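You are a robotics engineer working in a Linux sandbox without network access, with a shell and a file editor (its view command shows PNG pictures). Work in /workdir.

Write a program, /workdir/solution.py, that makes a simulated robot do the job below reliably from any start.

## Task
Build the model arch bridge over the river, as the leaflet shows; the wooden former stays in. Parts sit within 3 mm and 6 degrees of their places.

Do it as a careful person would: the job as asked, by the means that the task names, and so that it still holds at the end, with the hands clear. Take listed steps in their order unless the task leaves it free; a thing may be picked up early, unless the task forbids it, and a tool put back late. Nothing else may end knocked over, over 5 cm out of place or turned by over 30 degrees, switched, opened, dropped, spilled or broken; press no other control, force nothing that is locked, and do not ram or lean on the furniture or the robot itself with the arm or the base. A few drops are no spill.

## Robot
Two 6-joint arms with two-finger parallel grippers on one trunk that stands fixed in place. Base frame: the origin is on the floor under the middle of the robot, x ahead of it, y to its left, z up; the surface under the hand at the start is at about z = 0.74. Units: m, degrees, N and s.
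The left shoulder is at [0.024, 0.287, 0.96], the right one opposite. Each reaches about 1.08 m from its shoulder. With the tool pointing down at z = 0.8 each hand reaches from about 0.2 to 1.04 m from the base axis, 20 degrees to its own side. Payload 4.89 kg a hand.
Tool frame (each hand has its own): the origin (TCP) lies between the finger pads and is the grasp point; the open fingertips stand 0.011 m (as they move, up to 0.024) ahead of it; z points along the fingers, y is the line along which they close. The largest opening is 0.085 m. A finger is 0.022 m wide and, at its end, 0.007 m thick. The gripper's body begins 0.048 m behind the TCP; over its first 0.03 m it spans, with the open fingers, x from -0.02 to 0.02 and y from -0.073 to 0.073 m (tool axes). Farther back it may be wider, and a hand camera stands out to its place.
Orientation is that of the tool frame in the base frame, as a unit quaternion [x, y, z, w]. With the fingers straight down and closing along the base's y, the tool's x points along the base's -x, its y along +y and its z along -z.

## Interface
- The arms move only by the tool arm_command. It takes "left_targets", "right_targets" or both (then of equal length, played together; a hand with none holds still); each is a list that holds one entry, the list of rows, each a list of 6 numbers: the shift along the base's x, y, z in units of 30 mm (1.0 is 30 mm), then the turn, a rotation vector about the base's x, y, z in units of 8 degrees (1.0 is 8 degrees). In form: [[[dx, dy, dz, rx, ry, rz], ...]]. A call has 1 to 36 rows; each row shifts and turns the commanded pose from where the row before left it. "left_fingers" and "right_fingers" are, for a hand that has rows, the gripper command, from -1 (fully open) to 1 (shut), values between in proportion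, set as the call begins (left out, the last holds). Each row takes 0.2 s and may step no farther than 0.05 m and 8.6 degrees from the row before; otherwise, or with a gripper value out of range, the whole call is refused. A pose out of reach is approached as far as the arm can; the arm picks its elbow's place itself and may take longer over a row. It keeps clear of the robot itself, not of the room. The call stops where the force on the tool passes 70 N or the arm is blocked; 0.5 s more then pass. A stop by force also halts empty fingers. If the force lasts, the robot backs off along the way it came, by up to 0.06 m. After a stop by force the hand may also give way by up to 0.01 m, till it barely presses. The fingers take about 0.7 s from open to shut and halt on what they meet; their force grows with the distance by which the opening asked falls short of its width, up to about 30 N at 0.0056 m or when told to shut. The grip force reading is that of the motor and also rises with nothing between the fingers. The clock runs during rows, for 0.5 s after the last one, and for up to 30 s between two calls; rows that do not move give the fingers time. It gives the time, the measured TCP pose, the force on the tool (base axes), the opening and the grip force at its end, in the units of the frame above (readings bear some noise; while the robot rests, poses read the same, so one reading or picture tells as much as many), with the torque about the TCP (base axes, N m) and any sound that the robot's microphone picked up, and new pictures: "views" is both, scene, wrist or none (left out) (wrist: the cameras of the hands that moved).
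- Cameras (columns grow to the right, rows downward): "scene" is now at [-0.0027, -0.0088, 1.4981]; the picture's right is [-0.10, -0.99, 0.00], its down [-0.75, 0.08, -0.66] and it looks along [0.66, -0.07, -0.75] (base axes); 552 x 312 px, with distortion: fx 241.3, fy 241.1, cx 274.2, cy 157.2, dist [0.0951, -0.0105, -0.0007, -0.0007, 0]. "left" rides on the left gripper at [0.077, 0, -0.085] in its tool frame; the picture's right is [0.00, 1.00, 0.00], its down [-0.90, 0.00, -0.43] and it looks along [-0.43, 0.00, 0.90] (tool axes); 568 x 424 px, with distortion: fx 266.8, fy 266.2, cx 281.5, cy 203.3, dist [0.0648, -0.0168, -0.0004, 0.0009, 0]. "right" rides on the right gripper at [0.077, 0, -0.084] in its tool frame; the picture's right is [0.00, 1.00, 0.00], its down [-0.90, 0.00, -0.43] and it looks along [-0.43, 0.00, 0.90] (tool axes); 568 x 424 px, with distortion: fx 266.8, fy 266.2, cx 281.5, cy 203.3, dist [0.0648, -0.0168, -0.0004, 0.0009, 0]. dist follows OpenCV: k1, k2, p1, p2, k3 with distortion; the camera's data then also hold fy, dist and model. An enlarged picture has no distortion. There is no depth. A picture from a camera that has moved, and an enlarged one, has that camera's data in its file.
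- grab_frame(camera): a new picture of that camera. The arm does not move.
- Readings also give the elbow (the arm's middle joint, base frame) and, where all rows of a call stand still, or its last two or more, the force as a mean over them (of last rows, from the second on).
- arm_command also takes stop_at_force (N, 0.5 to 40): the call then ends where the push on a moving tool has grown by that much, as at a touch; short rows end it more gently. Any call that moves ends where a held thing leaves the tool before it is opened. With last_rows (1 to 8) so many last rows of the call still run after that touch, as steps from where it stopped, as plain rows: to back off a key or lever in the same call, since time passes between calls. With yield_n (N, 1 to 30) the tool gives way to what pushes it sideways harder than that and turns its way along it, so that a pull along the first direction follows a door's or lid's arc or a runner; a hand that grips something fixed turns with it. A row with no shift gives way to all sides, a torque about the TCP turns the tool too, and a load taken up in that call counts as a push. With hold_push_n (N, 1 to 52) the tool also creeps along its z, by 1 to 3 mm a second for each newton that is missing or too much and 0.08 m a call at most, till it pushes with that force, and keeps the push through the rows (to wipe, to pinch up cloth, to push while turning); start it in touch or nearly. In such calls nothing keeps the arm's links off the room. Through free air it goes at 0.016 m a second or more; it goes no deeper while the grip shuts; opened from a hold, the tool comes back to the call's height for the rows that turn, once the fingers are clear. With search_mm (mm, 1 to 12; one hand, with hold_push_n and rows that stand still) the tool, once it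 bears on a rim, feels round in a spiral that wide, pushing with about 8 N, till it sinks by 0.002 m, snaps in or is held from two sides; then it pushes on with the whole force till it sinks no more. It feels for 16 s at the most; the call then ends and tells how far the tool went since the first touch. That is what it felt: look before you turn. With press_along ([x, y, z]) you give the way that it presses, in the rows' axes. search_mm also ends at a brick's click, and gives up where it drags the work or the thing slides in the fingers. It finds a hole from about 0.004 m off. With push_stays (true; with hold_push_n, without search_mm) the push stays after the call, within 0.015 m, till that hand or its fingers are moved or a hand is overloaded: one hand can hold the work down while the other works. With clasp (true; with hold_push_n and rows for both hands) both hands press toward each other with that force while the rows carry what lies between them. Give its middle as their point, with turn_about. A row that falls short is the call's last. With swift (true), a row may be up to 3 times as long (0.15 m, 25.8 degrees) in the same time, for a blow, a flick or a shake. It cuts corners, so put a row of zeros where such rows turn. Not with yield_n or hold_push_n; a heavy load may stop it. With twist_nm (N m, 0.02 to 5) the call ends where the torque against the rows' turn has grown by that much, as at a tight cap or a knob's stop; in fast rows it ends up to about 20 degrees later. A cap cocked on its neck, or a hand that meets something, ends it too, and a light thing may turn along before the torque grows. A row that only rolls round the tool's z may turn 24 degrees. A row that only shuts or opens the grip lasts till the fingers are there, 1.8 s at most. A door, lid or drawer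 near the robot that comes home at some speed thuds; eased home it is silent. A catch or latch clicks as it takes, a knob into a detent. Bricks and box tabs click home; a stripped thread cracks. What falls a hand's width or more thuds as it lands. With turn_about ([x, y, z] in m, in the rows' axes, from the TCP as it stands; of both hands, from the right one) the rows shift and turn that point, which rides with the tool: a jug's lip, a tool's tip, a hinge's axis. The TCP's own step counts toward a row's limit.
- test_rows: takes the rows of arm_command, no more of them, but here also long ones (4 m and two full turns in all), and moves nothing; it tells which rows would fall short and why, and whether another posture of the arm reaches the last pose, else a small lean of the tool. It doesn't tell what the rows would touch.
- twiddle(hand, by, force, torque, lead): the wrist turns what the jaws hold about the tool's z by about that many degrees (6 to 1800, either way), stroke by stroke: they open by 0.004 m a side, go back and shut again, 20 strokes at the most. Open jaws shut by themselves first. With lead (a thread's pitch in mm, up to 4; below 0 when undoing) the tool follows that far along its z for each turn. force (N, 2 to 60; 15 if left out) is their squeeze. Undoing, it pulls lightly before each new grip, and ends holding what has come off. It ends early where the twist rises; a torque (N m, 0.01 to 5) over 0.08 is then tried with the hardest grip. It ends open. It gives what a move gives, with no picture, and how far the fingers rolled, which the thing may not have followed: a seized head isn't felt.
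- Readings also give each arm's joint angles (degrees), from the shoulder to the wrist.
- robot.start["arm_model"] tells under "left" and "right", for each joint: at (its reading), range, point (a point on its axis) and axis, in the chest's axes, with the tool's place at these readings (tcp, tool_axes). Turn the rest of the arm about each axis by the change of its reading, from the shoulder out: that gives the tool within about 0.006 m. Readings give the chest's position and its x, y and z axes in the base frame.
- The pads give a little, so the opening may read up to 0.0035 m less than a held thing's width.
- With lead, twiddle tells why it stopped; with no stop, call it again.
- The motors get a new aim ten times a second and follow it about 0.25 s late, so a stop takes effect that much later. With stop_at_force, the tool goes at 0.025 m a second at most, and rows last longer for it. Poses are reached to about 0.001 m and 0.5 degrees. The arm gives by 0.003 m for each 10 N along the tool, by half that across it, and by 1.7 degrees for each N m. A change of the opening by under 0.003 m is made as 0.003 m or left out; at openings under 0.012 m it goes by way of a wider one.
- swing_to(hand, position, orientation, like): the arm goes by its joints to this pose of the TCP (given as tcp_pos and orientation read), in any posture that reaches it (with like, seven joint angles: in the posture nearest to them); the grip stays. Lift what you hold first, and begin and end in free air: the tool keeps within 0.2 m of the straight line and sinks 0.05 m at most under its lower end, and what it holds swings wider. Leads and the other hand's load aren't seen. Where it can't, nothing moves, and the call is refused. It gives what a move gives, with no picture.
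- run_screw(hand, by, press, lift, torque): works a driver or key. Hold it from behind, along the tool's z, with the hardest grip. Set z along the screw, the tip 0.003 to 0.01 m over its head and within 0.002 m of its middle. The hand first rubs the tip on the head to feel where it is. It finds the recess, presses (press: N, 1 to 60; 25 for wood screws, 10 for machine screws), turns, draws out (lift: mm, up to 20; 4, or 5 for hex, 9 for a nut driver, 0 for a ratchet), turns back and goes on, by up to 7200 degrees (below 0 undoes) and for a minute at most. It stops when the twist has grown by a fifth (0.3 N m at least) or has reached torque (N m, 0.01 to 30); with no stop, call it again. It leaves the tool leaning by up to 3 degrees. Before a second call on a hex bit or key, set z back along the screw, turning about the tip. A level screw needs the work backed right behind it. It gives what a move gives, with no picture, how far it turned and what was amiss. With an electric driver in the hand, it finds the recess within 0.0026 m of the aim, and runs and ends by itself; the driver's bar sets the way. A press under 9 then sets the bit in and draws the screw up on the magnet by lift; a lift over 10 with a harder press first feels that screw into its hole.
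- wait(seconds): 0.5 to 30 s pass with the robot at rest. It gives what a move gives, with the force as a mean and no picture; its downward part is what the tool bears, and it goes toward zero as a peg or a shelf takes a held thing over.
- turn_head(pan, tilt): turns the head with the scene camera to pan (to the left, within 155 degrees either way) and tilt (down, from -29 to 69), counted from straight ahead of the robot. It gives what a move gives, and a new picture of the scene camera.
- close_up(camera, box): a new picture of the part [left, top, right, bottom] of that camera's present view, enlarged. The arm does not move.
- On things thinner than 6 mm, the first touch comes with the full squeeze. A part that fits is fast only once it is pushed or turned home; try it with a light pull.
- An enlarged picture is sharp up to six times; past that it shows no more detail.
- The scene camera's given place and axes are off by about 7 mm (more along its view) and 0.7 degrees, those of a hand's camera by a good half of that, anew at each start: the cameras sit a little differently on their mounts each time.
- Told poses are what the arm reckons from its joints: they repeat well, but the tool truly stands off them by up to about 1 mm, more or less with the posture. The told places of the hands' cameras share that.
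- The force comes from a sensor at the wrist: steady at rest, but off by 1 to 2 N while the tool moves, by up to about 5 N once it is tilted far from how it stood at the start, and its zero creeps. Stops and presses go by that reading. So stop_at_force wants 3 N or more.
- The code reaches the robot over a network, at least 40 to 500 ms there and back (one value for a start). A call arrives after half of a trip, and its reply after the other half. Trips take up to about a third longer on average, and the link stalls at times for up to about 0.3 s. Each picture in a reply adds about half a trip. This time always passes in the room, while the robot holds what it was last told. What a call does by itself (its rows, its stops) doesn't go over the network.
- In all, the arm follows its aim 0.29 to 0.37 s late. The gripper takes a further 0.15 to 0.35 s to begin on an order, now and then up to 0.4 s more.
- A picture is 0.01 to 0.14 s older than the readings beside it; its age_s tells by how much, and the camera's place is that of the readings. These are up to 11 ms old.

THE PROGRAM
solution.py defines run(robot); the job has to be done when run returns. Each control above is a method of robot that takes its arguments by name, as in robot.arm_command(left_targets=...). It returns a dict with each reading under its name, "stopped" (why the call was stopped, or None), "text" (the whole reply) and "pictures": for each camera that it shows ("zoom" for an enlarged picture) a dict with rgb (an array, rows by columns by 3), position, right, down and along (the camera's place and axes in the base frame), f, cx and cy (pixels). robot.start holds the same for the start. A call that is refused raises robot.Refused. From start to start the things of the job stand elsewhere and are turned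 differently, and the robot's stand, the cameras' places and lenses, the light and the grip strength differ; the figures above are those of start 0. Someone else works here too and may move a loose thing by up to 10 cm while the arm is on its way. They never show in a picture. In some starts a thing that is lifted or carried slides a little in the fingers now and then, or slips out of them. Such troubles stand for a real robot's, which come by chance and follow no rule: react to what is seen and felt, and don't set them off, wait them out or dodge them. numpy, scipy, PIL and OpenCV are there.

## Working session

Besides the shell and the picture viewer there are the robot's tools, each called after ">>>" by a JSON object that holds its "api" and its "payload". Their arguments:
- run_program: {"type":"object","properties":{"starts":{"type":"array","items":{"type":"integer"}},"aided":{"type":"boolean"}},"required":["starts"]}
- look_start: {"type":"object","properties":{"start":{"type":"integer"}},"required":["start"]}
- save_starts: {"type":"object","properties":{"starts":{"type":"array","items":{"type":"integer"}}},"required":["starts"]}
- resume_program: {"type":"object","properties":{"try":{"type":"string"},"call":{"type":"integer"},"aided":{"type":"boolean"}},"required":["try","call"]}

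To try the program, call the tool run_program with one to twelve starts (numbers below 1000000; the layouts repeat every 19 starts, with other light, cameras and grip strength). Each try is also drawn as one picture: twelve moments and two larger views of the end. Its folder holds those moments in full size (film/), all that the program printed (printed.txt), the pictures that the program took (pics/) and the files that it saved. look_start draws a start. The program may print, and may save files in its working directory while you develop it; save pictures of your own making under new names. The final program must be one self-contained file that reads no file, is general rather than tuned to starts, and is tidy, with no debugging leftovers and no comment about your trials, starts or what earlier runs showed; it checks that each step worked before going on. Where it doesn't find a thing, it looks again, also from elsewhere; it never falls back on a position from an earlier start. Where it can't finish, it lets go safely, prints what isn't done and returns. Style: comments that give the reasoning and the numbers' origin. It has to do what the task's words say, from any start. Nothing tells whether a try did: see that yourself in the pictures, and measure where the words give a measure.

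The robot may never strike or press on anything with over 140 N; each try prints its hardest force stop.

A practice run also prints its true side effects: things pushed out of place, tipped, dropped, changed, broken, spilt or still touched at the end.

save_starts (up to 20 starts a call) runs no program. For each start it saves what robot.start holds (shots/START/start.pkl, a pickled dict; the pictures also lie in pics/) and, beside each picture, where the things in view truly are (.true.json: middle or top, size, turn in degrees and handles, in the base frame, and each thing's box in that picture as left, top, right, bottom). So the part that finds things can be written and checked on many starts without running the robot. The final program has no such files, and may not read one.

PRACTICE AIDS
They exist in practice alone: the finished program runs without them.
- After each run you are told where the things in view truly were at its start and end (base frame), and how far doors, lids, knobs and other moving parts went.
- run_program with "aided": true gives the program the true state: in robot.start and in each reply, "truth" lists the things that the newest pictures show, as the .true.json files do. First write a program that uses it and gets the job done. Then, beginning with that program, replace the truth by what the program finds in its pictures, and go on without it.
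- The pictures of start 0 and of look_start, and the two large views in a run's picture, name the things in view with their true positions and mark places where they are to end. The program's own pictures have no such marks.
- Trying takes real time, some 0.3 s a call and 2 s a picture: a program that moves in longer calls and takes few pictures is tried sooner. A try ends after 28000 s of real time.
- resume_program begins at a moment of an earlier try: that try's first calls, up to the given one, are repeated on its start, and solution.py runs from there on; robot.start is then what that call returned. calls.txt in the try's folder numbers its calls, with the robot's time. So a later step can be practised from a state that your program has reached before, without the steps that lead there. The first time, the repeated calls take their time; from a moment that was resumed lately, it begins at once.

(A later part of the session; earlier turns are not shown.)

```bash
cd /workdir && sed -n 1,240p src/p3_search.py; sed -n 282,307p src/p3_search.py; sed -n 1,150p src/p4_plan.py
```

```text
# ---------------------------------------------------------- finding things

# A tone is (redness, blueness, brightness) in log units against the mat's grey,
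# which takes out each camera's cast. These are the tones of upward faces,
# followed by the scatter of the first two; both were read off pictures of the kit.
TONES = {
    "bark": (0.25, -0.05, -0.55, 0.20, 0.20), "brick": (0.65, -0.28, -0.20, 0.18, 0.12),
    "cream": (0.13, -0.24, 0.50, 0.05, 0.05), "grass": (-0.14, -0.75, 0.10, 0.07, 0.17),
    "leaf": (-0.40, -1.05, 0.20, 0.11, 0.28), "print": (0.14, -0.15, 0.30, 0.10, 0.10),
    "river": (-0.30, 0.13, -0.10, 0.07, 0.08), "road": (0.10, -0.05, -0.05, 0.05, 0.05),
    "stone": (0.19, -0.23, 0.37, 0.06, 0.06), "tile": (0.60, -0.46, -0.10, 0.10, 0.11),
    "wood": (0.27, -0.44, 0.20, 0.07, 0.10), "white": (0.13, -0.14, 0.48, 0.05, 0.04),
    "mat": (0.00, 0.00, 0.00, 0.04, 0.04), "green mat": (-0.13, -0.24, 0.09, 0.06, 0.06)}
MATERIALS = list(TONES)
GROUND = ("white", "mat", "green mat")


def tones_of(rgb, grey):
    red, green, blue = np.moveaxis(np.log((rgb + 10) / (grey + 10)), -1, 0)
    # Shade is warmer than light; the terms in green cancel that.
    return np.stack([red - 0.87 * green, blue - 1.14 * green, green], -1).astype(np.float32)


def grey_in(view, points):
    """The mat's colour: the bluest of what shows at points that lie mostly on it."""
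    pixels = view.project(points[view.sees(points, [])])
    colours = sample(cv2.blur(view.rgb, (3, 3)), pixels[None])[0]
    blueness = (colours[:, 2] + 10) / (colours[:, 0] + 10)
    return np.median(colours[blueness >= np.median(blueness)], axis=0)


def likelihood(tones, material, shaded):
    """How dense a material's tones are here. Upright faces are darker and vary more."""
    red, blue, bright, *scatter = TONES[material]
    scatter = np.float32(scatter + [0.3 if shaded else 0.2])
    miss = ((tones - np.float32([red, blue, bright - 0.6 * shaded])) / scatter) ** 2
    return (1 + miss.sum(-1) / 7) ** -5 / scatter.prod()


@functools.lru_cache(None)
def outline(shape, sight):
    """The edge samples and coloured spots that show from a direction, well shuffled."""
    sight, shuffle = unit(np.array(sight, float)), np.random.default_rng(0).permutation
    edges = np.flatnonzero(shape.showing(sight))
    spots = np.flatnonzero((shape.normals @ sight > 0.25) & np.array(shape.materials, bool))
    edges = shuffle(edges[~hidden(shape.solids, shape.edges[edges], sight * 1e4)])
    spots = shuffle(spots[~hidden(shape.solids, shape.spots[spots], sight * 1e4)])
    return edges, spots, np.array([MATERIALS.index(shape.materials[spot]) for spot in spots], int)


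def leading(scores, places, count):
    """The best tries, only a few from each 24 mm cell, so that one clear thing can't crowd out the rest."""
    order = np.argsort(-scores)
    cells = (places[order, :2] // 24) @ (1000, 1)
    by_cell = np.argsort(cells, kind="stable")
    rank = np.empty(len(order), int)
    rank[by_cell] = np.arange(len(order)) - np.searchsorted(cells[by_cell], cells[by_cell])
    return order[rank < count // 20][:count]


def distinct(things, count):
    """The first things that lie over 10 mm apart."""
    chosen = []
    for thing in things:
        if all(apart(thing, other) > 10 for other in chosen):
            chosen.append(thing)
        if len(chosen) == count:
            break
    return chosen


class Finder:
    """Searches one picture for things, round about a point."""

    PIXELS_PER_MM = 0.8  # enough for the smallest part; smooths the bricks' pattern away

    def __init__(self, view, grey, about):
        self.view = view
        self.grey = grey  #dev
        factor = min(1.0, self.PIXELS_PER_MM / view.scale(about))
        rgb = cv2.resize(view.rgb, None, fx=factor, fy=factor, interpolation=cv2.INTER_AREA)
        self.small = View(rgb, view.camera, view.f * factor, (view.centre + 0.5) * factor - 0.5)
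        smooth = cv2.GaussianBlur(rgb, (0, 0), 1.0)
        tones = tones_of(smooth, grey)
        # A material's share of a pixel, against bare ground and an even spread of other tones.
        ground = sum(likelihood(tones, name, False) for name in GROUND) / 5
        self.shares = self._packed(1 / (1 + (12 + ground * (name not in GROUND)) / likelihood(tones, name, shaded))
                                   for name in MATERIALS for shaded in (False, True))
        # Steps of colour, sorted into 8 directions and widened for each grid of the search.
        dx, dy = (cv2.Sobel(np.log(smooth + 25), cv2.CV_32F, *order) / 8 for order in ((1, 0), (0, 1)))
        twice = np.arctan2(2 * (dx * dy).sum(-1), (dx * dx - dy * dy).sum(-1))
        strength = np.sqrt((dx * dx + dy * dy).sum(-1))
        ridge = strength > 0.75 * cv2.dilate(strength, np.ones((3, 3)))
        strength = ridge * ((strength - 0.01) / 0.03).clip(0, 1)
        steps = self._packed(strength * (-np.cos(twice - k * np.pi / 4)).clip(0) ** 3 for k in range(8))
        self.steps = {grid: cv2.dilate(steps, np.ones((size, size)))
                      for grid, size in ((8, 7), (4, 5), (2, 3), (1, 1))}
        for maps in (self.shares, *self.steps.values()):
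            maps[[0, -1]] = maps[:, [0, -1]] = 51  # what lies outside the picture counts as 0.2

    @staticmethod
    def _packed(layers):
        """Layers of values from 0 to 1, as bytes to save memory."""
        return np.stack([np.rint(255 * layer).astype(np.uint8) for layer in layers], -1)

    def _look_up(self, maps, pixels, layers):
        column, row = (np.rint(pixels[..., k]).clip(0, maps.shape[1 - k] - 1).astype(np.int32) for k in (0, 1))
        return maps[row, column, layers] / np.float32(255)

    def rate(self, shape, poses, grid, count):
        """For each pose, how well edges and colours match, from 0 to 1."""
        local = inv(self.view.camera).astype(np.float32) @ poses
        sights = -np.einsum("nij,ni->nj", local[:, :3, :3], local[:, :3, 3]) - shape.middle
        sights = np.rint(4 * unit(sights)).astype(int)
        keys = sights @ (100, 10, 1)
        ratings = np.zeros(len(poses))
        for key in np.unique(keys):
            group = np.flatnonzero(keys == key)
            edges, spots, materials = (part[:count] for part in outline(shape, tuple(sights[group[0]])))
            if not len(spots):
                continue
            points = np.vstack([shape.edges[edges], shape.edges[edges] + shape.ways[edges], shape.spots[spots]])
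            placed = points.astype(np.float32) @ local[group, :3, :3].transpose(0, 2, 1) + local[group, None, :3, 3]
            here, ahead, flat = np.split(self.small.pixels(placed), [len(edges), 2 * len(edges)], axis=1)
            way = np.rint(np.arctan2(*np.moveaxis(ahead - here, -1, 0)[::-1]) * 8 / np.pi).astype(np.int32) % 8
            shaded = poses[group, 2, :3] @ shape.normals[spots].T < 0.6
            ratings[group] = (self._look_up(self.steps[grid], here, way).mean(1)
                              * self._look_up(self.shares, flat, 2 * materials + shaded).mean(1))
        return ratings

    def candidates(self, shape, rest, places, count):
        """The best distinct poses of a thing that lies as `rest` over places on an 8 mm grid."""
        arm = norm(apply(rest, shape.corners)[:, :2], axis=1).max()
        upright = rest[2, 2] > 0.99
        span = (2 * np.pi / shape.alike if shape.alike else 0) if upright else 2 * np.pi
        yaws = np.arange(0, span, 8 / arm) if span else np.zeros(1)
        tries = np.c_[np.repeat(places, len(yaws), axis=0), np.tile(yaws, len(places))]
        around = np.array([(x, y, 0, yaw / arm) for x in (-1, 1) for y in (-1, 1)
                           for yaw in ((-1, 1) if span else (0,))])

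        def poses(batch):
            turned = np.tile(np.eye(4, dtype=np.float32), (len(batch), 1, 1))
            turned[:, 0, 0] = turned[:, 1, 1] = np.cos(batch[:, 3])
            turned[:, 1, 0], turned[:, 0, 1] = np.sin(batch[:, 3]), -np.sin(batch[:, 3])
            turned[:, :3, 3] = batch[:, :3]
            return turned @ rest.astype(np.float32)

        for grid, samples, keep in ((8, 20, 1200), (4, 50, 300), (2, 100, 2400)):
            scores = np.concatenate([self.rate(shape, poses(batch), grid, samples)
                                     for batch in np.array_split(tries, len(tries) // 50000 + 1)])
            order = leading(scores, tries, keep)
            best = [Thing(shape, place.astype(float)) for place in poses(tries[order])]
            tries = (tries[order, None] + around * grid / 4).reshape(-1, 4)
        return distinct(best, count)

    def judged(self, thing, others):
        """How well the picture bears a thing out, and how much of the thing it can show."""
        shape, view = thing.shape, self.view
        sight = tuple(np.rint(8 * unit(apply(inv(thing.pose), view.eye) - shape.middle)))
        _, spots, materials = (part[:300] for part in outline(shape, sight))
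        found = find_edges(view, thing, others, 2)
        if not found or not len(spots):
            return 0.0, 0.0
        miss = ((view.project(apply(thing.pose, found.points)) - found.pixels) * found.across).sum(1)
        agree = found.found & (np.abs(miss) < max(0.8 * found.scale, 1))
        points = apply(thing.pose, shape.spots[spots])
        shaded = shape.normals[spots] @ thing.pose[2, :3] < 0.6
        shares = self._look_up(self.shares, self.small.project(points), 2 * materials + shaded)
        seen = view.sees(points, others)
        return agree.mean() * np.sqrt(shares[seen].sum() / max(seen.sum(), 1)), seen.mean()


# True things score 0.65 to 0.95, or less if half hidden. Chance likenesses reach 0.4 among upright
# poses, 0.58 among all those in which a thing can fall, and 0.7 for the plain keystone on plain stone.
LIKELY, CONVINCING, CERTAIN = 0.45, 0.6, 0.75


def refitted(finders, thing, others):
    """Each picture's own fit of a thing, since the cameras disagree by a mm or two."""
    return [fitted([finder.view], thing, others, np.multiply(ON_TABLE, 0.4), reaches=(3, 2, 1))
            for finder in finders]


def verdict(finders, copies, others):
    """How well the pictures bear out their fits of a thing, and how many whole views of it they add up to."""
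    scores, seen = np.array([finder.judged(copy, others) for finder, copy in zip(finders, copies)]).T
    return scores @ seen / max(seen.sum(), 1e-3), seen.sum()


def right_way_up(finders, thing, known):
    """The deck and the parapets have the same outline when upturned; their marks tell them apart."""
    if thing.shape not in (DECK, PARAPET):
        return thing

    def evidence(way):
        edges = sum(way.shape.showing(apply(inv(way.pose), finder.view.eye)).sum() for finder in finders)
        return (verdict(finders, refitted(finders, way, known), known)[0] - 0.4) * edges

    middle = thing.shape.middle
    return max(thing, Thing(thing.shape, thing.pose @ shift(*middle) @ turn(X * 180) @ shift(*-middle)), key=evidence)


def slid_out(finders, wedge, others):
    """A covered wedge where the pictures show it. It can move only across the bridge."""
    def evidence(thing):
        score, shown = verdict(finders, refitted(finders, thing, others), others)
        return (score - 0.5) * shown

    views = [finder.view for finder in finders]
    places = [wedge.pose @ shift(y=y) for y in (-5, 5, -10, 10, -15, 15)]
    best = max((fitted(views, Thing(wedge.shape, place), others, (1, 2.5, 0.5, 0.5, 0.5, 4), place)
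                for place in places), key=evidence)
    return best if evidence(best) > evidence(wedge) + 0.1 and apart(best, wedge) > 5 else wedge


def has_room(thing, known):
    """Whether a thing could be there beside the known ones. The models lack their holes, up to 9.5 mm deep."""
    for other in known:
        local = apply(inv(other.pose), np.vstack([thing.middle, thing.corners]))
        if overlap(thing, other, 10) or outside(other.shape.solids, local[0]) < 0:
            return False
        if other.shape is BASE:  # too thin for that test, so each corner has to stay over its floor
            holes = norm(np.c_[abs(local[:, 0]) - 92, local[:, 1] + 54], axis=1) < 9
            floor = np.select([holes, ~over_base(local, -4), abs(local[:, 1]) < 26], [4, 0, 8], 13.5)
            if (local[:, 2] < floor - 5).any():
                return False
    return True


def propped(thing, known, table):
    """Whether a thing's middle lies over what it touches, give or take the errors of seeing."""
    cloud = thing.cloud
    gaps = [outside(other.shape.solids, apply(inv(other.pose), cloud)) for other in known
            if norm(other.middle - thing.middle) < other.shape.radius + thing.shape.radius + 6]
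    touching = cloud[np.min([cloud[:, 2] - table, *gaps], axis=0) < 6]
    return ((touching - thing.middle) @ circle(0, 0, 0, 1, 8).T).max(0, initial=-9).min() > -8




def askew_offers(finders, shape, places, known):
    """What the pictures together take for a thing on or against others: random drops, bettered step by step."""
    random = np.random.default_rng(0)
    props = [thing for thing in known if thing.shape is not LEAFLET]  # that is too steep to bear anything
    poses = drops(shape, places, props, 150000, random)
    if not len(poses):
        return []
    for grid, samples, change in ((8, 20, 5), (8, 30, 4), (4, 40, 3), (4, 50, 2), (2, 70, 1.5), (2, 100, 1)):
        scores = sum(finder.rate(shape, poses, grid, samples) for finder in finders)
        middles = poses[:, :3, :3] @ shape.middle + poses[:, :3, 3]
        order = leading(scores, middles, 1000)
        best = [Thing(shape, poses[k].astype(float)) for k in order]
        order = np.repeat(order, 15)
        # A slim thing can roll far about its length before that shows.
        arms = [norm(np.cross(shape.corners - shape.middle, axis), axis=1).max() for axis in (X, Y, Z)]
        changes = random.normal(0, change, (len(order), 6)) * (np.arange(len(order)) % 15 > 0)[:, None]
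        poses = poses[order]
        poses[:, :3, :3] = poses[:, :3, :3] @ Rotation.from_rotvec(changes[:, 3:] / arms).as_matrix()
        poses[:, :3, 3] = middles[order] + changes[:, :3] - poses[:, :3, :3] @ shape.middle
    possible = (thing for thing in best if has_room(thing, known) and propped(thing, props, places[0, 2]))
    return [fitted([finder.view for finder in finders], thing, known, (3, 3, 3, 6, 6, 6), reaches=(5, 3, 2, 1))
            for thing in distinct(possible, 12)]




# ------------------------------------------------------------ the arm's room
# The links are those of robot.start["arm_model"]; side is 1 left and -1 right.

UPPER_ARM, FOREARM, WRIST_ASIDE, WRIST_LINK, TOOL_LENGTH = 425, 392, 134, 100, 242
STRETCH = 815     # shoulder to wrist, 2 mm short of a straight elbow
SPIN_LIMIT = 172  # the last joint stops at 175 degrees
LENS = pose((76.8, 0, -84.5), np.array([(0, 1, 0), (-0.9026, 0, -0.4305), (-0.4305, 0, 0.9026)]).T)


class Posture:
    """Where the wrist's links lie when the tool has a pose, with the elbow up."""

    def __init__(self, side, tool):
        shoulder = np.array([60, 420 * side, 960.0])
        pointing = tool[:3, 2]
        self.outer = tool[:3, 3] - TOOL_LENGTH * pointing
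        x, y, _ = self.outer - shoulder
        heading = np.arctan2(y, x) + side * np.arcsin(min(1, WRIST_ASIDE / np.hypot(x, y)))
        self.hinge = np.array([-np.sin(heading), np.cos(heading), 0])
        self.link = unit(np.cross(pointing, self.hinge))
        self.inner = self.outer - WRIST_LINK * self.link
        line = self.inner + WRIST_ASIDE * side * self.hinge - shoulder
        self.stretch = norm(line)
        self.spin = np.degrees(np.arctan2(tool[:3, 1] @ self.link, -tool[:3, 0] @ self.link))
        # Nearer than 300 mm the arm folds onto itself; along the hinge the wrist is singular.
        # The wrist also has to keep off the trunk and the other arm's shoulder.
        self.possible = (300 < self.stretch < STRETCH and abs(self.spin) < SPIN_LIMIT
                         and abs(pointing @ self.hinge) < 0.93
                         and self.outer[0] > 270 and norm(self.outer - shoulder * (1, -1, 1)) > 340)
        out = (self.stretch ** 2 + UPPER_ARM ** 2 - FOREARM ** 2) / (2 * self.stretch)
        elbow = (shoulder + out * unit(line)
                 + np.sqrt(max(UPPER_ARM ** 2 - out ** 2, 0)) * np.cross(unit(line), self.hinge))
        aside = -WRIST_ASIDE * side * self.hinge
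        self.bones = np.array([(self.outer + 90 * pointing, self.outer - 15 * pointing),
                               (self.outer, self.inner - 15 * self.link),
                               (self.inner, shoulder + line), (shoulder + line, elbow),
                               (elbow, elbow + 1.25 * aside), (elbow + aside, shoulder + aside)])

    @property
    def solids(self):
        ball = 70 * unit(np.vstack([block((-1, 1), (-1, 1), (-1, 1)), np.eye(3), -np.eye(3)]))
        return [faces_of(np.vstack([start + ball, end + ball])) for start, end in self.bones]

    def room(self, points):
        """How far the points stay from the wrist and the forearm, which are 100 mm thick."""
        bones = self.bones[:4]
        start, length = bones[:, 0], bones[:, 1] - bones[:, 0]
        floor = bones[..., 2].min() - 50
        offsets = points[points[:, 2] > floor - 30, None] - start
        along = ((offsets * length).sum(-1) / (length ** 2).sum(-1)).clip(0, 1)
        return min(norm(offsets - along[..., None] * length, axis=-1).min(initial=1e3) - 50, floor - TABLE)


def between(side, start, end, step=30.0, angle=7.0):
    """Poses from start to end, turning the way round that the last joint allows."""
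    spin = Posture(side, start).spin, Posture(side, end).spin
    lean = np.degrees(norm(end[:3, 2] - start[:3, 2]))
    swing = angle_between(Posture(side, start).link, Posture(side, end).link)
    turned = norm(difference(start, end)[3:])
    if turned > 20:
        turned = min(abs(spin[1] - spin[0]) + swing + lean, 360)
    count = int(np.ceil(max(norm(end[:3, 3] - start[:3, 3]) / step, turned / angle, 1e-6)))
    poses = []
    for share in np.arange(1, count + 1) / count:
        tool = pose(start[:3, 3] + share * (end[:3, 3] - start[:3, 3]))
        if turned <= 20:
            tool[:3, :3] = turn(share * difference(start, end)[3:])[:3, :3] @ start[:3, :3]
        else:
            tool[:3, 2] = unit(start[:3, 2] + share * (end[:3, 2] - start[:3, 2]))
            tool[:3, 0] = -Posture(side, tool).link
            tool[:3, 1] = np.cross(tool[:3, 2], tool[:3, 0])
            tool = tool @ turn(Z * (spin[0] + share * (spin[1] - spin[0])))
        poses.append(tool)
    return poses


def fingertip(opening):
    """How far the fingertips stand ahead of the TCP; they swing forward as they shut."""
    return np.interp(opening, (20, 30, 43, 55, 70, 85), (24, 23.6, 22.4, 20.3, 16.5, 11))


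class Gripper:
    """The hand's solids in the tool's frame, taken from pictures of it."""

    def __init__(self, opening):
        inner, tip = opening / 2, fingertip(opening)
        finger = [np.vstack([block((-11, 11), (inner, inner + 7.5), [tip]),
                             block((-11, 11), (inner, inner + 14), (tip - 8, tip - 38))]),
                  np.vstack([block((-14, 14), (inner, inner + 16), [tip - 36]),
                             block((-19.5, 19.5), (inner + 1, inner + 32), (tip - 46, tip - 58)),
                             block((-19.5, 19.5), (5, 71), [-88])])]
        body = [block((-20, 20), (-30, 30), (-92, -55)), block((-38, 38), (-43, 43), (-160, -88)),
                block((-15, 15), (-73, 73), (-104, -88)), block((-60, -35), (-16, 16), (-135, -88))]
        camera = [block((35, 70), (-6, 6), (-122, -98)), block((64, 102), (-14, 14), (-116, -80))]
        self.parts = finger + [solid * (1, -1, 1) for solid in finger] + body + camera
        self.solids, self.corners = [faces_of(solid) for solid in self.parts], np.vstack(self.parts)
        self.faces = np.vstack(self.solids).astype(np.float32)
        self.firsts = np.cumsum([0] + [len(faces) for faces in self.solids[:-1]])

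    def shape(self):
        return Shape("hand", self.parts, lambda point, normal: None)

    def room(self, tool, points):
        local = ((points - tool[:3, 3]) @ tool[:3, :3]).astype(np.float32)
        local = local[((local > (-90, -105, -190)) & (local < (132, 105, 55))).all(1)]
        heights = self.faces[:, :3] @ local.T + self.faces[:, 3:]
        return np.maximum.reduceat(heights, self.firsts).min(initial=30)

    def lowest(self, tool):
        return (self.corners @ tool[2, :3]).min() + tool[2, 3]


@functools.lru_cache(None)
def _gripper(opening):
    return Gripper(opening)


def gripper(opening):
    return _gripper(round(opening))


def cloud_of(things, near=None):
    """The things' surface points, if need be only those within the arm's sweep of a point."""
    points = np.vstack([thing.cloud for thing in things] + [np.empty((0, 3))])
    if near is not None:
        points = points[(norm(points - near, axis=1) < 190) | (points[:, 2] > TABLE + 60)]
    return points


def room_at(side, tool, opening, points):
    """The least distance of hand and arm from the points, or -1 where the arm can't get."""
    posture = Posture(side, tool)
    return min(gripper(opening).room(tool, points), posture.room(points)) if posture.possible else -1


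# ------------------------------------------------------------------ grasps

HOVER = 22  # over its seat a part is then 12 mm clear of the longest peg and the deepest hole
TILTS = (-54, -45, -34, -24, -17, -12, -8, -4, 0, 4, 8, 12, 17, 24, 34, 45, 54)


@dataclass(eq=False)
class Grasp:
    tool: np.ndarray  # where the fingers shut; None for a thing that is held already
    grip: np.ndarray  # the thing's pose in the tool's frame, once the pads have squared it
    width: float
    cost: float = 0.0
```

```bash
cd /workdir && ls runs/026_start51 | grep -v "^n[0-9]" ; ls runs/026_start51/film | head -20; du -sh runs; df -h /workdir | tail -1; awk 'length>120' solution.py; grep -n -i -E "note\(|#dev|start [0-9]|trial|debug|run [0-9]" solution.py; cp -r src v/src_027; cp solution.py v/final_027.py
```

```text
calls.txt
film
film.png
log.txt
pics
printed.txt
solution.py
truth.pkl
00_0s.png
01_30s.png
02_79s.png
03_116s.png
04_201s.png
05_258s.png
06_400s.png
07_510s.png
08_723s.png
09_894s.png
10_1177s.png
11_1256s.png
12G	runs
/dev/vda        252G   14G   68G  17% /
513:    def misses(trial):
516:             * edges.across).sum(1) for (view, camera, thing), edges in zip(arrange(trial), found) if edges])
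```

>>> {"api": "run_program", "payload": {"starts": [68,69,70,71,72,73,74,75]}}

```text
start 68: the program ran to its end; ended at 1190 s after 434 calls; force stops 0; side effects: none; picture: runs/027_start68/film.png
truly, at the start (base frame, m): brick abutment middle [0.619, 0.187, 0.765], turned 156.0 degrees; curved brick spandrel middle [0.706, 0.177, 0.763], turned 83.0 degrees; brick abutment middle [0.677, -0.243, 0.765], turned -97.0 degrees; curved brick spandrel middle [0.448, -0.022, 0.763], turned -29.0 degrees; wooden arch former middle [0.801, 0.175, 0.77], turned -80.0 degrees; brick arch segment middle [0.585, 0.053, 0.749], turned 83.0 degrees; brick arch segment middle [0.53, -0.289, 0.749], turned 117.0 degrees; brick arch segment middle [0.524, 0.12, 0.749], turned 54.0 degrees; brick arch segment middle [0.604, -0.203, 0.749], turned 35.0 degrees; keystone middle [0.533, -0.084, 0.749], turned 1.0 degrees; road deck middle [0.83, -0.01, 0.746], turned -85.0 degrees; parapet wall middle [0.778, 0.267, 0.751], turned 10.0 degrees; parapet wall middle [0.756, -0.326, 0.751], turned 166.0 degrees; model poplar tree middle [0.593, -0.102, 0.791], turned 108.0 degrees; model poplar tree middle [0.719, -0.157, 0.791], turned -154.0 degrees; plastered partition middle [0.611, -0.433, 0.79], turned -90.0 degrees
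truly, at the end (base frame, m): brick abutment middle [0.706, -0.11, 0.773], turned -90.0 degrees; curved brick spandrel middle [0.706, 0.039, 0.815], turned 91.0 degrees; brick abutment middle [0.706, 0.05, 0.773], turned 90.0 degrees; curved brick spandrel middle [0.706, -0.098, 0.815], turned -90.0 degrees; wooden arch former middle [0.706, -0.031, 0.78], turned -90.0 degrees; brick arch segment middle [0.707, 0.018, 0.797], turned -90.0 degrees; brick arch segment middle [0.706, -0.004, 0.813], turned 90.0 degrees; brick arch segment middle [0.707, -0.057, 0.813], turned -90.0 degrees; brick arch segment middle [0.707, -0.079, 0.797], turned 90.0 degrees; keystone middle [0.706, -0.03, 0.819], turned 90.0 degrees; road deck middle [0.706, -0.03, 0.834], turned -90.0 degrees; parapet wall middle [0.726, -0.03, 0.846], turned -90.0 degrees; parapet wall middle [0.686, -0.031, 0.846], turned 90.0 degrees; model poplar tree middle [0.76, -0.122, 0.795], turned -165.0 degrees; model poplar tree middle [0.76, 0.062, 0.795], turned 118.0 degrees; door panel middle [0.611, -0.523, 0.775], turned -90.0 degrees
Setback: the parapet is no longer in the fingers.
Setback: the parapet is no longer in the fingers.

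start 69: the program ran to its end; ended at 1309 s after 439 calls; force stops 0; side effects: none; picture: runs/027_start69/film.png
truly, at the start (base frame, m): brick abutment middle [0.722, 0.298, 0.765], turned -147.0 degrees; curved brick spandrel middle [0.618, 0.275, 0.763], turned 120.0 degrees; brick abutment middle [0.732, -0.187, 0.765], turned -104.0 degrees; curved brick spandrel middle [0.8, -0.145, 0.763], turned 91.0 degrees; wooden arch former middle [0.906, 0.26, 0.77], turned 91.0 degrees; brick arch segment middle [0.629, 0.11, 0.749], turned -138.0 degrees; brick arch segment middle [0.553, -0.176, 0.749], turned 50.0 degrees; brick arch segment middle [0.844, 0.272, 0.749], turned -168.0 degrees; brick arch segment middle [0.621, -0.017, 0.749], turned 62.0 degrees; keystone middle [0.696, -0.075, 0.749], turned 100.0 degrees; road deck middle [0.941, 0.07, 0.746], turned -90.0 degrees; parapet wall middle [0.72, 0.104, 0.751], turned 88.0 degrees; parapet wall middle [0.886, 0.059, 0.751], turned -90.0 degrees; model poplar tree middle [0.924, -0.157, 0.791], turned 136.0 degrees; model poplar tree middle [0.577, -0.086, 0.791], turned -1.0 degrees; plastered partition middle [0.711, -0.333, 0.79], turned -90.0 degrees
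truly, at the end (base frame, m): brick abutment middle [0.806, 0.15, 0.773], turned 90.0 degrees; curved brick spandrel middle [0.806, 0.002, 0.815], turned -90.0 degrees; brick abutment middle [0.806, -0.01, 0.773], turned -90.0 degrees; curved brick spandrel middle [0.805, 0.138, 0.815], turned 90.0 degrees; wooden arch former middle [0.806, 0.069, 0.78], turned 90.0 degrees; brick arch segment middle [0.806, 0.096, 0.813], turned -90.0 degrees; brick arch segment middle [0.806, 0.118, 0.797], turned 90.0 degrees; brick arch segment middle [0.806, 0.021, 0.797], turned 90.0 degrees; brick arch segment middle [0.806, 0.043, 0.813], turned 90.0 degrees; keystone middle [0.806, 0.069, 0.819], turned -90.0 degrees; road deck middle [0.805, 0.071, 0.834], turned -90.0 degrees; parapet wall middle [0.825, 0.071, 0.846], turned -90.0 degrees; parapet wall middle [0.785, 0.071, 0.846], turned -90.0 degrees; model poplar tree middle [0.86, -0.022, 0.795], turned 106.0 degrees; model poplar tree middle [0.86, 0.162, 0.795], turned 23.0 degrees
Setback: the abutment is no longer in the fingers.
Setback: the spandrel is no longer in the fingers.
Setback: the parapet is no longer in the fingers.
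Setback: the parapet is no longer in the fingers.

start 70: the program ran to its end; ended at 3054 s after 978 calls; force stops 0; side effects: none; picture: runs/027_start70/film.png
truly, at the start (base frame, m): brick abutment middle [0.628, 0.183, 0.765], turned -2.0 degrees; curved brick spandrel middle [0.783, 0.098, 0.763], turned 7.0 degrees; brick abutment middle [0.604, -0.248, 0.765], turned -152.0 degrees; curved brick spandrel middle [0.786, -0.3, 0.763], turned 167.0 degrees; wooden arch former middle [0.575, 0.046, 0.77], turned 82.0 degrees; brick arch segment middle [0.685, 0.053, 0.749], turned -64.0 degrees; brick arch segment middle [0.558, -0.118, 0.749], turned -80.0 degrees; brick arch segment middle [0.629, -0.171, 0.749], turned -69.0 degrees; brick arch segment middle [0.663, -0.085, 0.749], turned -40.0 degrees; keystone middle [0.914, 0.137, 0.749], turned -166.0 degrees; road deck middle [0.933, -0.029, 0.746], turned 104.0 degrees; parapet wall middle [0.893, 0.205, 0.751], turned 12.0 degrees; parapet wall middle [0.791, -0.387, 0.751], turned 175.0 degrees; model poplar tree middle [0.687, -0.336, 0.791], turned -42.0 degrees; model poplar tree middle [0.913, -0.206, 0.791], turned -123.0 degrees; plastered partition middle [0.711, -0.483, 0.79], turned -90.0 degrees
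truly, at the end (base frame, m): brick abutment middle [0.806, 0.0, 0.773], turned 90.0 degrees; curved brick spandrel middle [0.806, -0.012, 0.815], turned 90.0 degrees; brick abutment middle [0.806, -0.16, 0.773], turned -90.0 degrees; curved brick spandrel middle [0.806, -0.148, 0.815], turned -90.0 degrees; wooden arch former middle [0.806, -0.08, 0.78], turned 90.0 degrees; brick arch segment middle [0.805, -0.107, 0.813], turned 90.0 degrees; brick arch segment middle [0.805, -0.053, 0.813], turned -90.0 degrees; brick arch segment middle [0.806, -0.128, 0.797], turned -90.0 degrees; brick arch segment middle [0.806, -0.032, 0.797], turned -90.0 degrees; keystone middle [0.805, -0.08, 0.819], turned 90.0 degrees; road deck middle [0.806, -0.08, 0.834], turned 90.0 degrees; parapet wall middle [0.786, -0.08, 0.846], turned -90.0 degrees; parapet wall middle [0.825, -0.08, 0.846], turned -90.0 degrees; model poplar tree middle [0.859, -0.172, 0.795], turned 145.0 degrees; model poplar tree middle [0.859, 0.012, 0.795], turned -27.0 degrees; door panel middle [0.711, -0.573, 0.775], turned -90.0 degrees
Setback: the abutment is no longer in the fingers.
Setback: the abutment isn't where it was thought to be.
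Setback: the abutment is no longer in the fingers.
Setback: the spandrel is no longer in the fingers.
Setback: the fingers didn't shut on the parapet's width.
Setback: the parapet lies a little elsewhere.
Setback: the fingers didn't shut on the parapet's width.
Setback: the fingers didn't shut on the parapet's width.
Setback: the parapet is no longer in the fingers.
Setback: the tree is no longer in the fingers.

start 71: the program ran to its end; ended at 1188 s after 411 calls; force stops 0; side effects: none; picture: runs/027_start71/film.png
truly, at the start (base frame, m): brick abutment middle [0.853, 0.138, 0.765], turned 15.0 degrees; curved brick spandrel middle [0.601, 0.089, 0.763], turned 1.0 degrees; brick abutment middle [0.576, -0.257, 0.765], turned 162.0 degrees; curved brick spandrel middle [0.876, -0.306, 0.763], turned -92.0 degrees; wooden arch former middle [0.968, 0.116, 0.77], turned -127.0 degrees; brick arch segment middle [0.748, 0.046, 0.749], turned -111.0 degrees; brick arch segment middle [0.75, -0.042, 0.749], turned 22.0 degrees; brick arch segment middle [0.674, -0.044, 0.749], turned 24.0 degrees; brick arch segment middle [0.57, -0.163, 0.749], turned -8.0 degrees; keystone middle [1.0, -0.318, 0.749], turned 120.0 degrees; road deck middle [1.0, -0.11, 0.746], turned -91.0 degrees; parapet wall middle [0.863, 0.219, 0.751], turned -8.0 degrees; parapet wall middle [0.862, -0.384, 0.751], turned -7.0 degrees; model poplar tree middle [0.746, -0.146, 0.791], turned 136.0 degrees; model poplar tree middle [0.678, -0.124, 0.791], turned -91.0 degrees; plastered partition middle [0.761, -0.483, 0.79], turned -90.0 degrees
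truly, at the end (base frame, m): brick abutment middle [0.856, 0.0, 0.773], turned 90.0 degrees; curved brick spandrel middle [0.856, -0.148, 0.815], turned -90.0 degrees; brick abutment middle [0.856, -0.16, 0.773], turned -90.0 degrees; curved brick spandrel middle [0.856, -0.011, 0.815], turned 90.0 degrees; wooden arch former middle [0.856, -0.08, 0.78], turned -90.0 degrees; brick arch segment middle [0.856, -0.128, 0.797], turned 90.0 degrees; brick arch segment middle [0.856, -0.053, 0.813], turned 90.0 degrees; brick arch segment middle [0.856, -0.107, 0.813], turned 90.0 degrees; brick arch segment middle [0.856, -0.032, 0.797], turned 90.0 degrees; keystone middle [0.856, -0.081, 0.819], turned -90.0 degrees; road deck middle [0.855, -0.079, 0.834], turned -90.0 degrees; parapet wall middle [0.875, -0.079, 0.846], turned 90.0 degrees; parapet wall middle [0.835, -0.079, 0.846], turned -90.0 degrees; model poplar tree middle [0.909, 0.013, 0.795], turned 113.0 degrees; model poplar tree middle [0.91, -0.172, 0.795], turned -107.0 degrees
Setback: the abutment isn't where it was thought to be.

start 72: the program ran to its end; ended at 1138 s after 419 calls; force stops 0; side effects: none; picture: runs/027_start72/film.png
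truly, at the start (base frame, m): brick abutment middle [0.634, 0.303, 0.765], turned 178.0 degrees; curved brick spandrel middle [0.85, 0.257, 0.763], turned 64.0 degrees; brick abutment middle [0.725, -0.27, 0.765], turned -136.0 degrees; curved brick spandrel middle [0.54, -0.305, 0.763], turned 52.0 degrees; wooden arch former middle [0.779, 0.229, 0.77], turned -90.0 degrees; brick arch segment middle [0.634, 0.235, 0.749], turned -41.0 degrees; brick arch segment middle [0.655, -0.154, 0.749], turned 64.0 degrees; brick arch segment middle [0.719, 0.238, 0.749], turned 158.0 degrees; brick arch segment middle [0.609, 0.142, 0.749], turned 92.0 degrees; keystone middle [0.53, 0.058, 0.749], turned 79.0 degrees; road deck middle [0.842, -0.066, 0.746], turned -89.0 degrees; parapet wall middle [0.512, 0.211, 0.751], turned 69.0 degrees; parapet wall middle [0.554, -0.132, 0.751], turned -99.0 degrees; model poplar tree middle [0.8, -0.313, 0.791], turned 173.0 degrees; model poplar tree middle [0.727, -0.17, 0.791], turned 53.0 degrees; plastered partition middle [0.611, -0.383, 0.79], turned -90.0 degrees
truly, at the end (base frame, m): brick abutment middle [0.706, -0.06, 0.773], turned -90.0 degrees; curved brick spandrel middle [0.706, 0.088, 0.815], turned 90.0 degrees; brick abutment middle [0.706, 0.1, 0.773], turned 90.0 degrees; curved brick spandrel middle [0.706, -0.048, 0.815], turned -90.0 degrees; wooden arch former middle [0.706, 0.02, 0.78], turned -90.0 degrees; brick arch segment middle [0.706, 0.068, 0.797], turned 90.0 degrees; brick arch segment middle [0.706, 0.047, 0.813], turned 90.0 degrees; brick arch segment middle [0.706, -0.007, 0.813], turned -90.0 degrees; brick arch segment middle [0.706, -0.028, 0.797], turned 90.0 degrees; keystone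 middle [0.706, 0.02, 0.819], turned 90.0 degrees; road deck middle [0.705, 0.02, 0.834], turned 90.0 degrees; parapet wall middle [0.685, 0.02, 0.846], turned -90.0 degrees; parapet wall middle [0.725, 0.02, 0.846], turned 90.0 degrees; model poplar tree middle [0.759, -0.072, 0.795], turned -23.0 degrees; model poplar tree middle [0.76, 0.111, 0.795], turned -178.0 degrees; door panel middle [0.611, -0.473, 0.775], turned -90.0 degrees
Setback: the abutment lies a little elsewhere.
Setback: the arch segment doesn't look right in its seat.
Setback: the tree is no longer in the fingers.
Setback: the tree is no longer in the fingers.

start 73: the program ran to its end; ended at 915 s after 326 calls; force stops 0; side effects: none; picture: runs/027_start73/film.png
truly, at the start (base frame, m): brick abutment middle [0.469, 0.076, 0.765], turned 25.0 degrees; curved brick spandrel middle [0.585, 0.107, 0.763], turned 149.0 degrees; brick abutment middle [0.522, -0.244, 0.765], turned 172.0 degrees; curved brick spandrel middle [0.71, -0.239, 0.763], turned 91.0 degrees; wooden arch former middle [0.758, 0.171, 0.77], turned -56.0 degrees; brick arch segment middle [0.511, -0.115, 0.749], turned 134.0 degrees; brick arch segment middle [0.591, -0.291, 0.749], turned -15.0 degrees; brick arch segment middle [0.59, 0.001, 0.749], turned 8.0 degrees; brick arch segment middle [0.903, -0.271, 0.749], turned 52.0 degrees; keystone middle [0.592, -0.101, 0.749], turned 160.0 degrees; road deck middle [0.841, -0.02, 0.746], turned -86.0 degrees; parapet wall middle [0.705, 0.264, 0.751], turned -12.0 degrees; parapet wall middle [0.731, -0.324, 0.751], turned 0.0 degrees; model poplar tree middle [0.726, -0.362, 0.791], turned -38.0 degrees; model poplar tree middle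 [0.614, -0.191, 0.791], turned -147.0 degrees; plastered partition middle [0.611, -0.433, 0.79], turned -90.0 degrees
truly, at the end (base frame, m): brick abutment middle [0.706, -0.11, 0.773], turned -90.0 degrees; curved brick spandrel middle [0.706, -0.099, 0.815], turned -90.0 degrees; brick abutment middle [0.706, 0.05, 0.773], turned 90.0 degrees; curved brick spandrel middle [0.706, 0.038, 0.815], turned 90.0 degrees; wooden arch former middle [0.706, -0.03, 0.78], turned 90.0 degrees; brick arch segment middle [0.706, -0.057, 0.813], turned 90.0 degrees; brick arch segment middle [0.706, -0.078, 0.797], turned -90.0 degrees; brick arch segment middle [0.706, 0.018, 0.797], turned 90.0 degrees; brick arch segment middle [0.706, -0.003, 0.813], turned 90.0 degrees; keystone middle [0.706, -0.03, 0.819], turned 90.0 degrees; road deck middle [0.706, -0.031, 0.834], turned 90.0 degrees; parapet wall middle [0.687, -0.031, 0.846], turned 90.0 degrees; parapet wall middle [0.726, -0.03, 0.846], turned -90.0 degrees; model poplar tree middle [0.76, -0.122, 0.795], turned 64.0 degrees; model poplar tree middle [0.759, 0.063, 0.795], turned 0.0 degrees; door panel middle [0.611, -0.523, 0.775], turned -90.0 degrees
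Setback: the tree doesn't look right in its seat.

start 74: the program ran to its end; ended at 1210 s after 450 calls; force stops 0; side effects: none; picture: runs/027_start74/film.png
truly, at the start (base frame, m): brick abutment middle [0.617, 0.293, 0.765], turned 90.0 degrees; curved brick spandrel middle [0.685, 0.332, 0.763], turned 84.0 degrees; brick abutment middle [0.62, -0.114, 0.765], turned -110.0 degrees; curved brick spandrel middle [0.698, -0.08, 0.763], turned 92.0 degrees; wooden arch former middle [0.824, 0.329, 0.77], turned 157.0 degrees; brick arch segment middle [0.585, 0.184, 0.749], turned -152.0 degrees; brick arch segment middle [0.469, -0.106, 0.749], turned -170.0 degrees; brick arch segment middle [0.496, 0.269, 0.749], turned -28.0 degrees; brick arch segment middle [0.615, 0.012, 0.749], turned 3.0 degrees; keystone middle [0.624, 0.116, 0.749], turned -172.0 degrees; road deck middle [0.835, 0.109, 0.746], turned -89.0 degrees; parapet wall middle [0.695, 0.416, 0.751], turned 4.0 degrees; parapet wall middle [0.763, -0.214, 0.751], turned 1.0 degrees; model poplar tree middle [0.841, -0.045, 0.791], turned 71.0 degrees; model poplar tree middle [0.829, -0.144, 0.791], turned 41.0 degrees; plastered partition middle [0.611, -0.283, 0.79], turned -90.0 degrees
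truly, at the end (base frame, m): brick abutment middle [0.706, 0.2, 0.773], turned 90.0 degrees; curved brick spandrel middle [0.706, 0.051, 0.815], turned -90.0 degrees; brick abutment middle [0.706, 0.04, 0.773], turned -90.0 degrees; curved brick spandrel middle [0.706, 0.188, 0.815], turned 90.0 degrees; wooden arch former middle [0.706, 0.12, 0.78], turned 90.0 degrees; brick arch segment middle [0.707, 0.168, 0.797], turned -90.0 degrees; brick arch segment middle [0.707, 0.147, 0.813], turned -90.0 degrees; brick arch segment middle [0.706, 0.072, 0.797], turned 90.0 degrees; brick arch segment middle [0.706, 0.093, 0.813], turned -90.0 degrees; keystone middle [0.707, 0.12, 0.819], turned -90.0 degrees; road deck middle [0.706, 0.12, 0.834], turned -90.0 degrees; parapet wall middle [0.726, 0.12, 0.846], turned -90.0 degrees; parapet wall middle [0.687, 0.12, 0.846], turned 90.0 degrees; model poplar tree middle [0.759, 0.028, 0.795], turned 85.0 degrees; model poplar tree middle [0.76, 0.212, 0.795], turned -87.0 degrees; door panel middle [0.611, -0.373, 0.775], turned -90.0 degrees
Setback: the tree doesn't look right in its seat.
Setback: the tree doesn't look right in its seat.
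Setback: the fingers didn't shut on the tree's width.

start 75: the program ran to its end; ended at 1063 s after 372 calls; force stops 0; side effects: none; picture: runs/027_start75/film.png
truly, at the start (base frame, m): brick abutment middle [0.546, 0.176, 0.765], turned -162.0 degrees; curved brick spandrel middle [0.829, 0.344, 0.763], turned -165.0 degrees; brick abutment middle [0.578, -0.109, 0.765], turned 35.0 degrees; curved brick spandrel middle [0.783, -0.1, 0.763], turned 116.0 degrees; wooden arch former middle [0.646, 0.194, 0.77], turned -66.0 degrees; brick arch segment middle [0.686, 0.383, 0.749], turned 171.0 degrees; brick arch segment middle [0.663, -0.11, 0.749], turned -118.0 degrees; brick arch segment middle [0.942, 0.253, 0.749], turned -141.0 degrees; brick arch segment middle [0.708, 0.302, 0.749], turned 52.0 degrees; keystone middle [0.615, 0.081, 0.749], turned -150.0 degrees; road deck middle [0.941, 0.092, 0.746], turned -92.0 degrees; parapet wall middle [0.819, 0.406, 0.751], turned -2.0 degrees; parapet wall middle [0.881, -0.186, 0.751], turned 3.0 degrees; model poplar tree middle [0.862, 0.268, 0.791], turned 111.0 degrees; model poplar tree middle [0.989, -0.136, 0.791], turned -165.0 degrees; plastered partition middle [0.711, -0.283, 0.79], turned -90.0 degrees
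truly, at the end (base frame, m): brick abutment middle [0.806, 0.2, 0.773], turned 90.0 degrees; curved brick spandrel middle [0.806, 0.052, 0.815], turned -90.0 degrees; brick abutment middle [0.806, 0.04, 0.773], turned -90.0 degrees; curved brick spandrel middle [0.806, 0.188, 0.815], turned 90.0 degrees; wooden arch former middle [0.806, 0.12, 0.78], turned 90.0 degrees; brick arch segment middle [0.807, 0.072, 0.797], turned 90.0 degrees; brick arch segment middle [0.807, 0.093, 0.813], turned -90.0 degrees; brick arch segment middle [0.806, 0.147, 0.813], turned -90.0 degrees; brick arch segment middle [0.806, 0.168, 0.797], turned 90.0 degrees; keystone middle [0.806, 0.12, 0.819], turned -90.0 degrees; road deck middle [0.806, 0.12, 0.834], turned 90.0 degrees; parapet wall middle [0.826, 0.12, 0.846], turned 90.0 degrees; parapet wall middle [0.786, 0.121, 0.846], turned 90.0 degrees; model poplar tree middle [0.86, 0.212, 0.795], turned -133.0 degrees; model poplar tree middle [0.86, 0.028, 0.795], turned 4.0 degrees
Setback: the deck isn't where it was thought to be.
```

View /workdir/runs/027_start70/film.png

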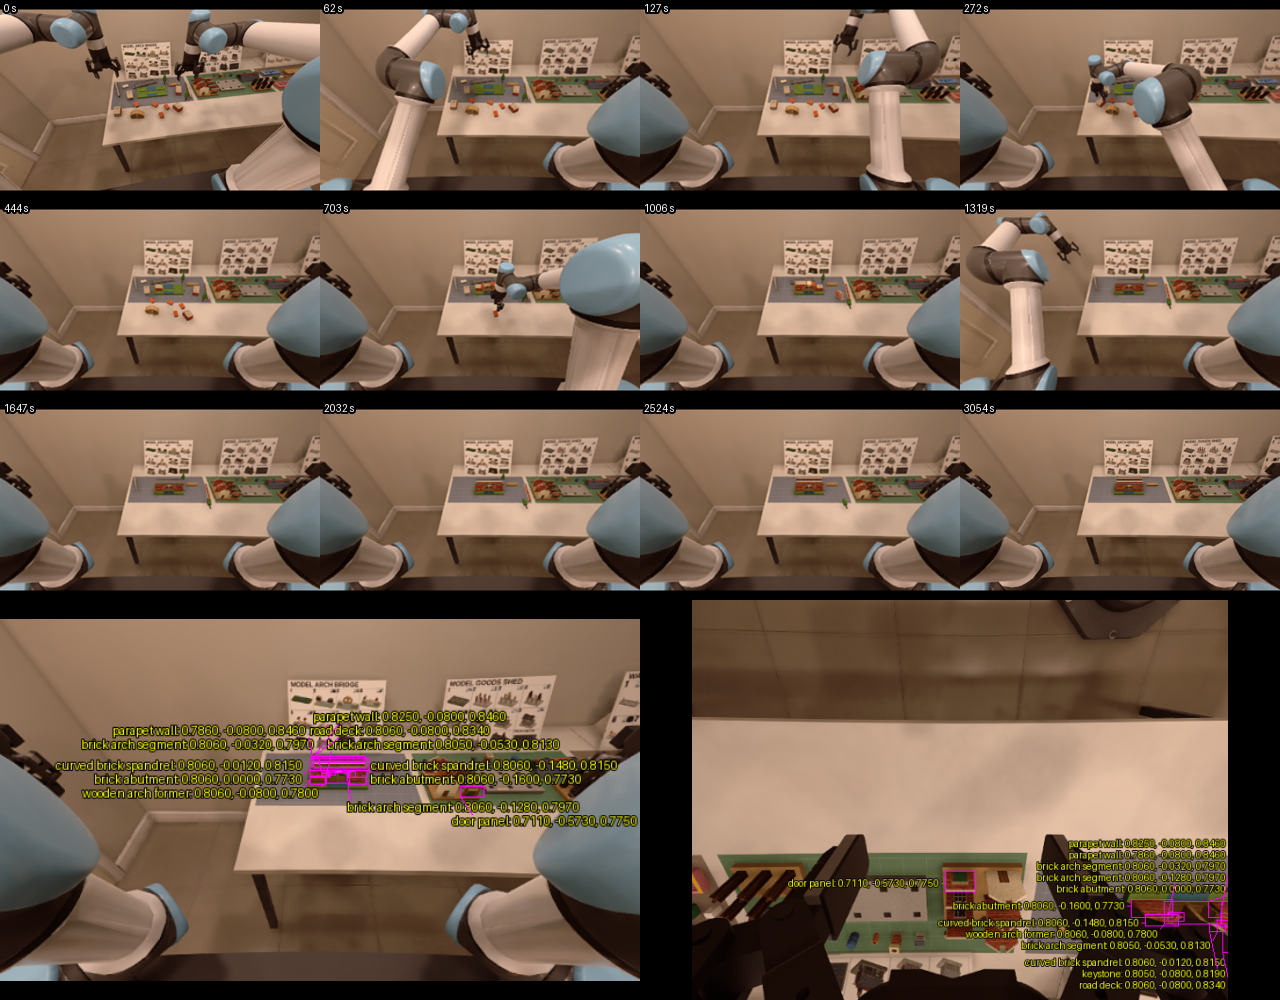

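```bash
cd /workdir; head -c 600 runs/027_start70/calls.txt; echo; ls runs/027_start70/pics | wc -l; ls runs/027_start70/pics | tail -5; sed -n 400,412p runs/027_start70/calls.txt | cut -c1-300; cat runs/027_start70/printed.txt
```

```text
1 5.5 s arm_command
2 10.4 s arm_command
3 11.8 s turn_head
4 12.2 s close_up
5 23.4 s arm_command
6 23.7 s close_up
7 28.6 s arm_command
8 28.9 s close_up
9 35.9 s arm_command
10 36.2 s close_up
11 44.8 s arm_command
12 48.8 s arm_command
13 50.7 s arm_command
14 52.6 s arm_command
15 52.9 s close_up
16 61.6 s arm_command
17 63.5 s arm_command
18 63.8 s close_up
19 71.6 s arm_command
20 79.0 s arm_command
21 79.2 s close_up
22 86.2 s arm_command
23 86.5 s close_up
24 93.7 s arm_command
25 94.0 s close_up
26 102.5 s arm_command
27 106.7 s arm_command
28 108.6 s arm_command
29 110.6 s arm_comma
984
985_zoom.png
992_zoom.json
992_zoom.png
994_zoom.json
994_zoom.png
400 1226.3 s arm_command
401 1226.6 s close_up
402 1227.1 s close_up
403 1235.0 s arm_command
404 1243.8 s arm_command
405 1246.9 s arm_command
406 1247.2 s close_up
407 1248.9 s arm_command
408 1251.4 s arm_command
409 1253.8 s arm_command
410 1258.2 s arm_command
411 1258.5 s close_up
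412 1258.9 s close_up
Setback: the abutment is no longer in the fingers.
Setback: the abutment isn't where it was thought to be.
Setback: the abutment is no longer in the fingers.
Setback: the spandrel is no longer in the fingers.
Setback: the fingers didn't shut on the parapet's width.
Setback: the parapet lies a little elsewhere.
Setback: the fingers didn't shut on the parapet's width.
Setback: the fingers didn't shut on the parapet's width.
Setback: the parapet is no longer in the fingers.
Setback: the tree is no longer in the fingers.
```

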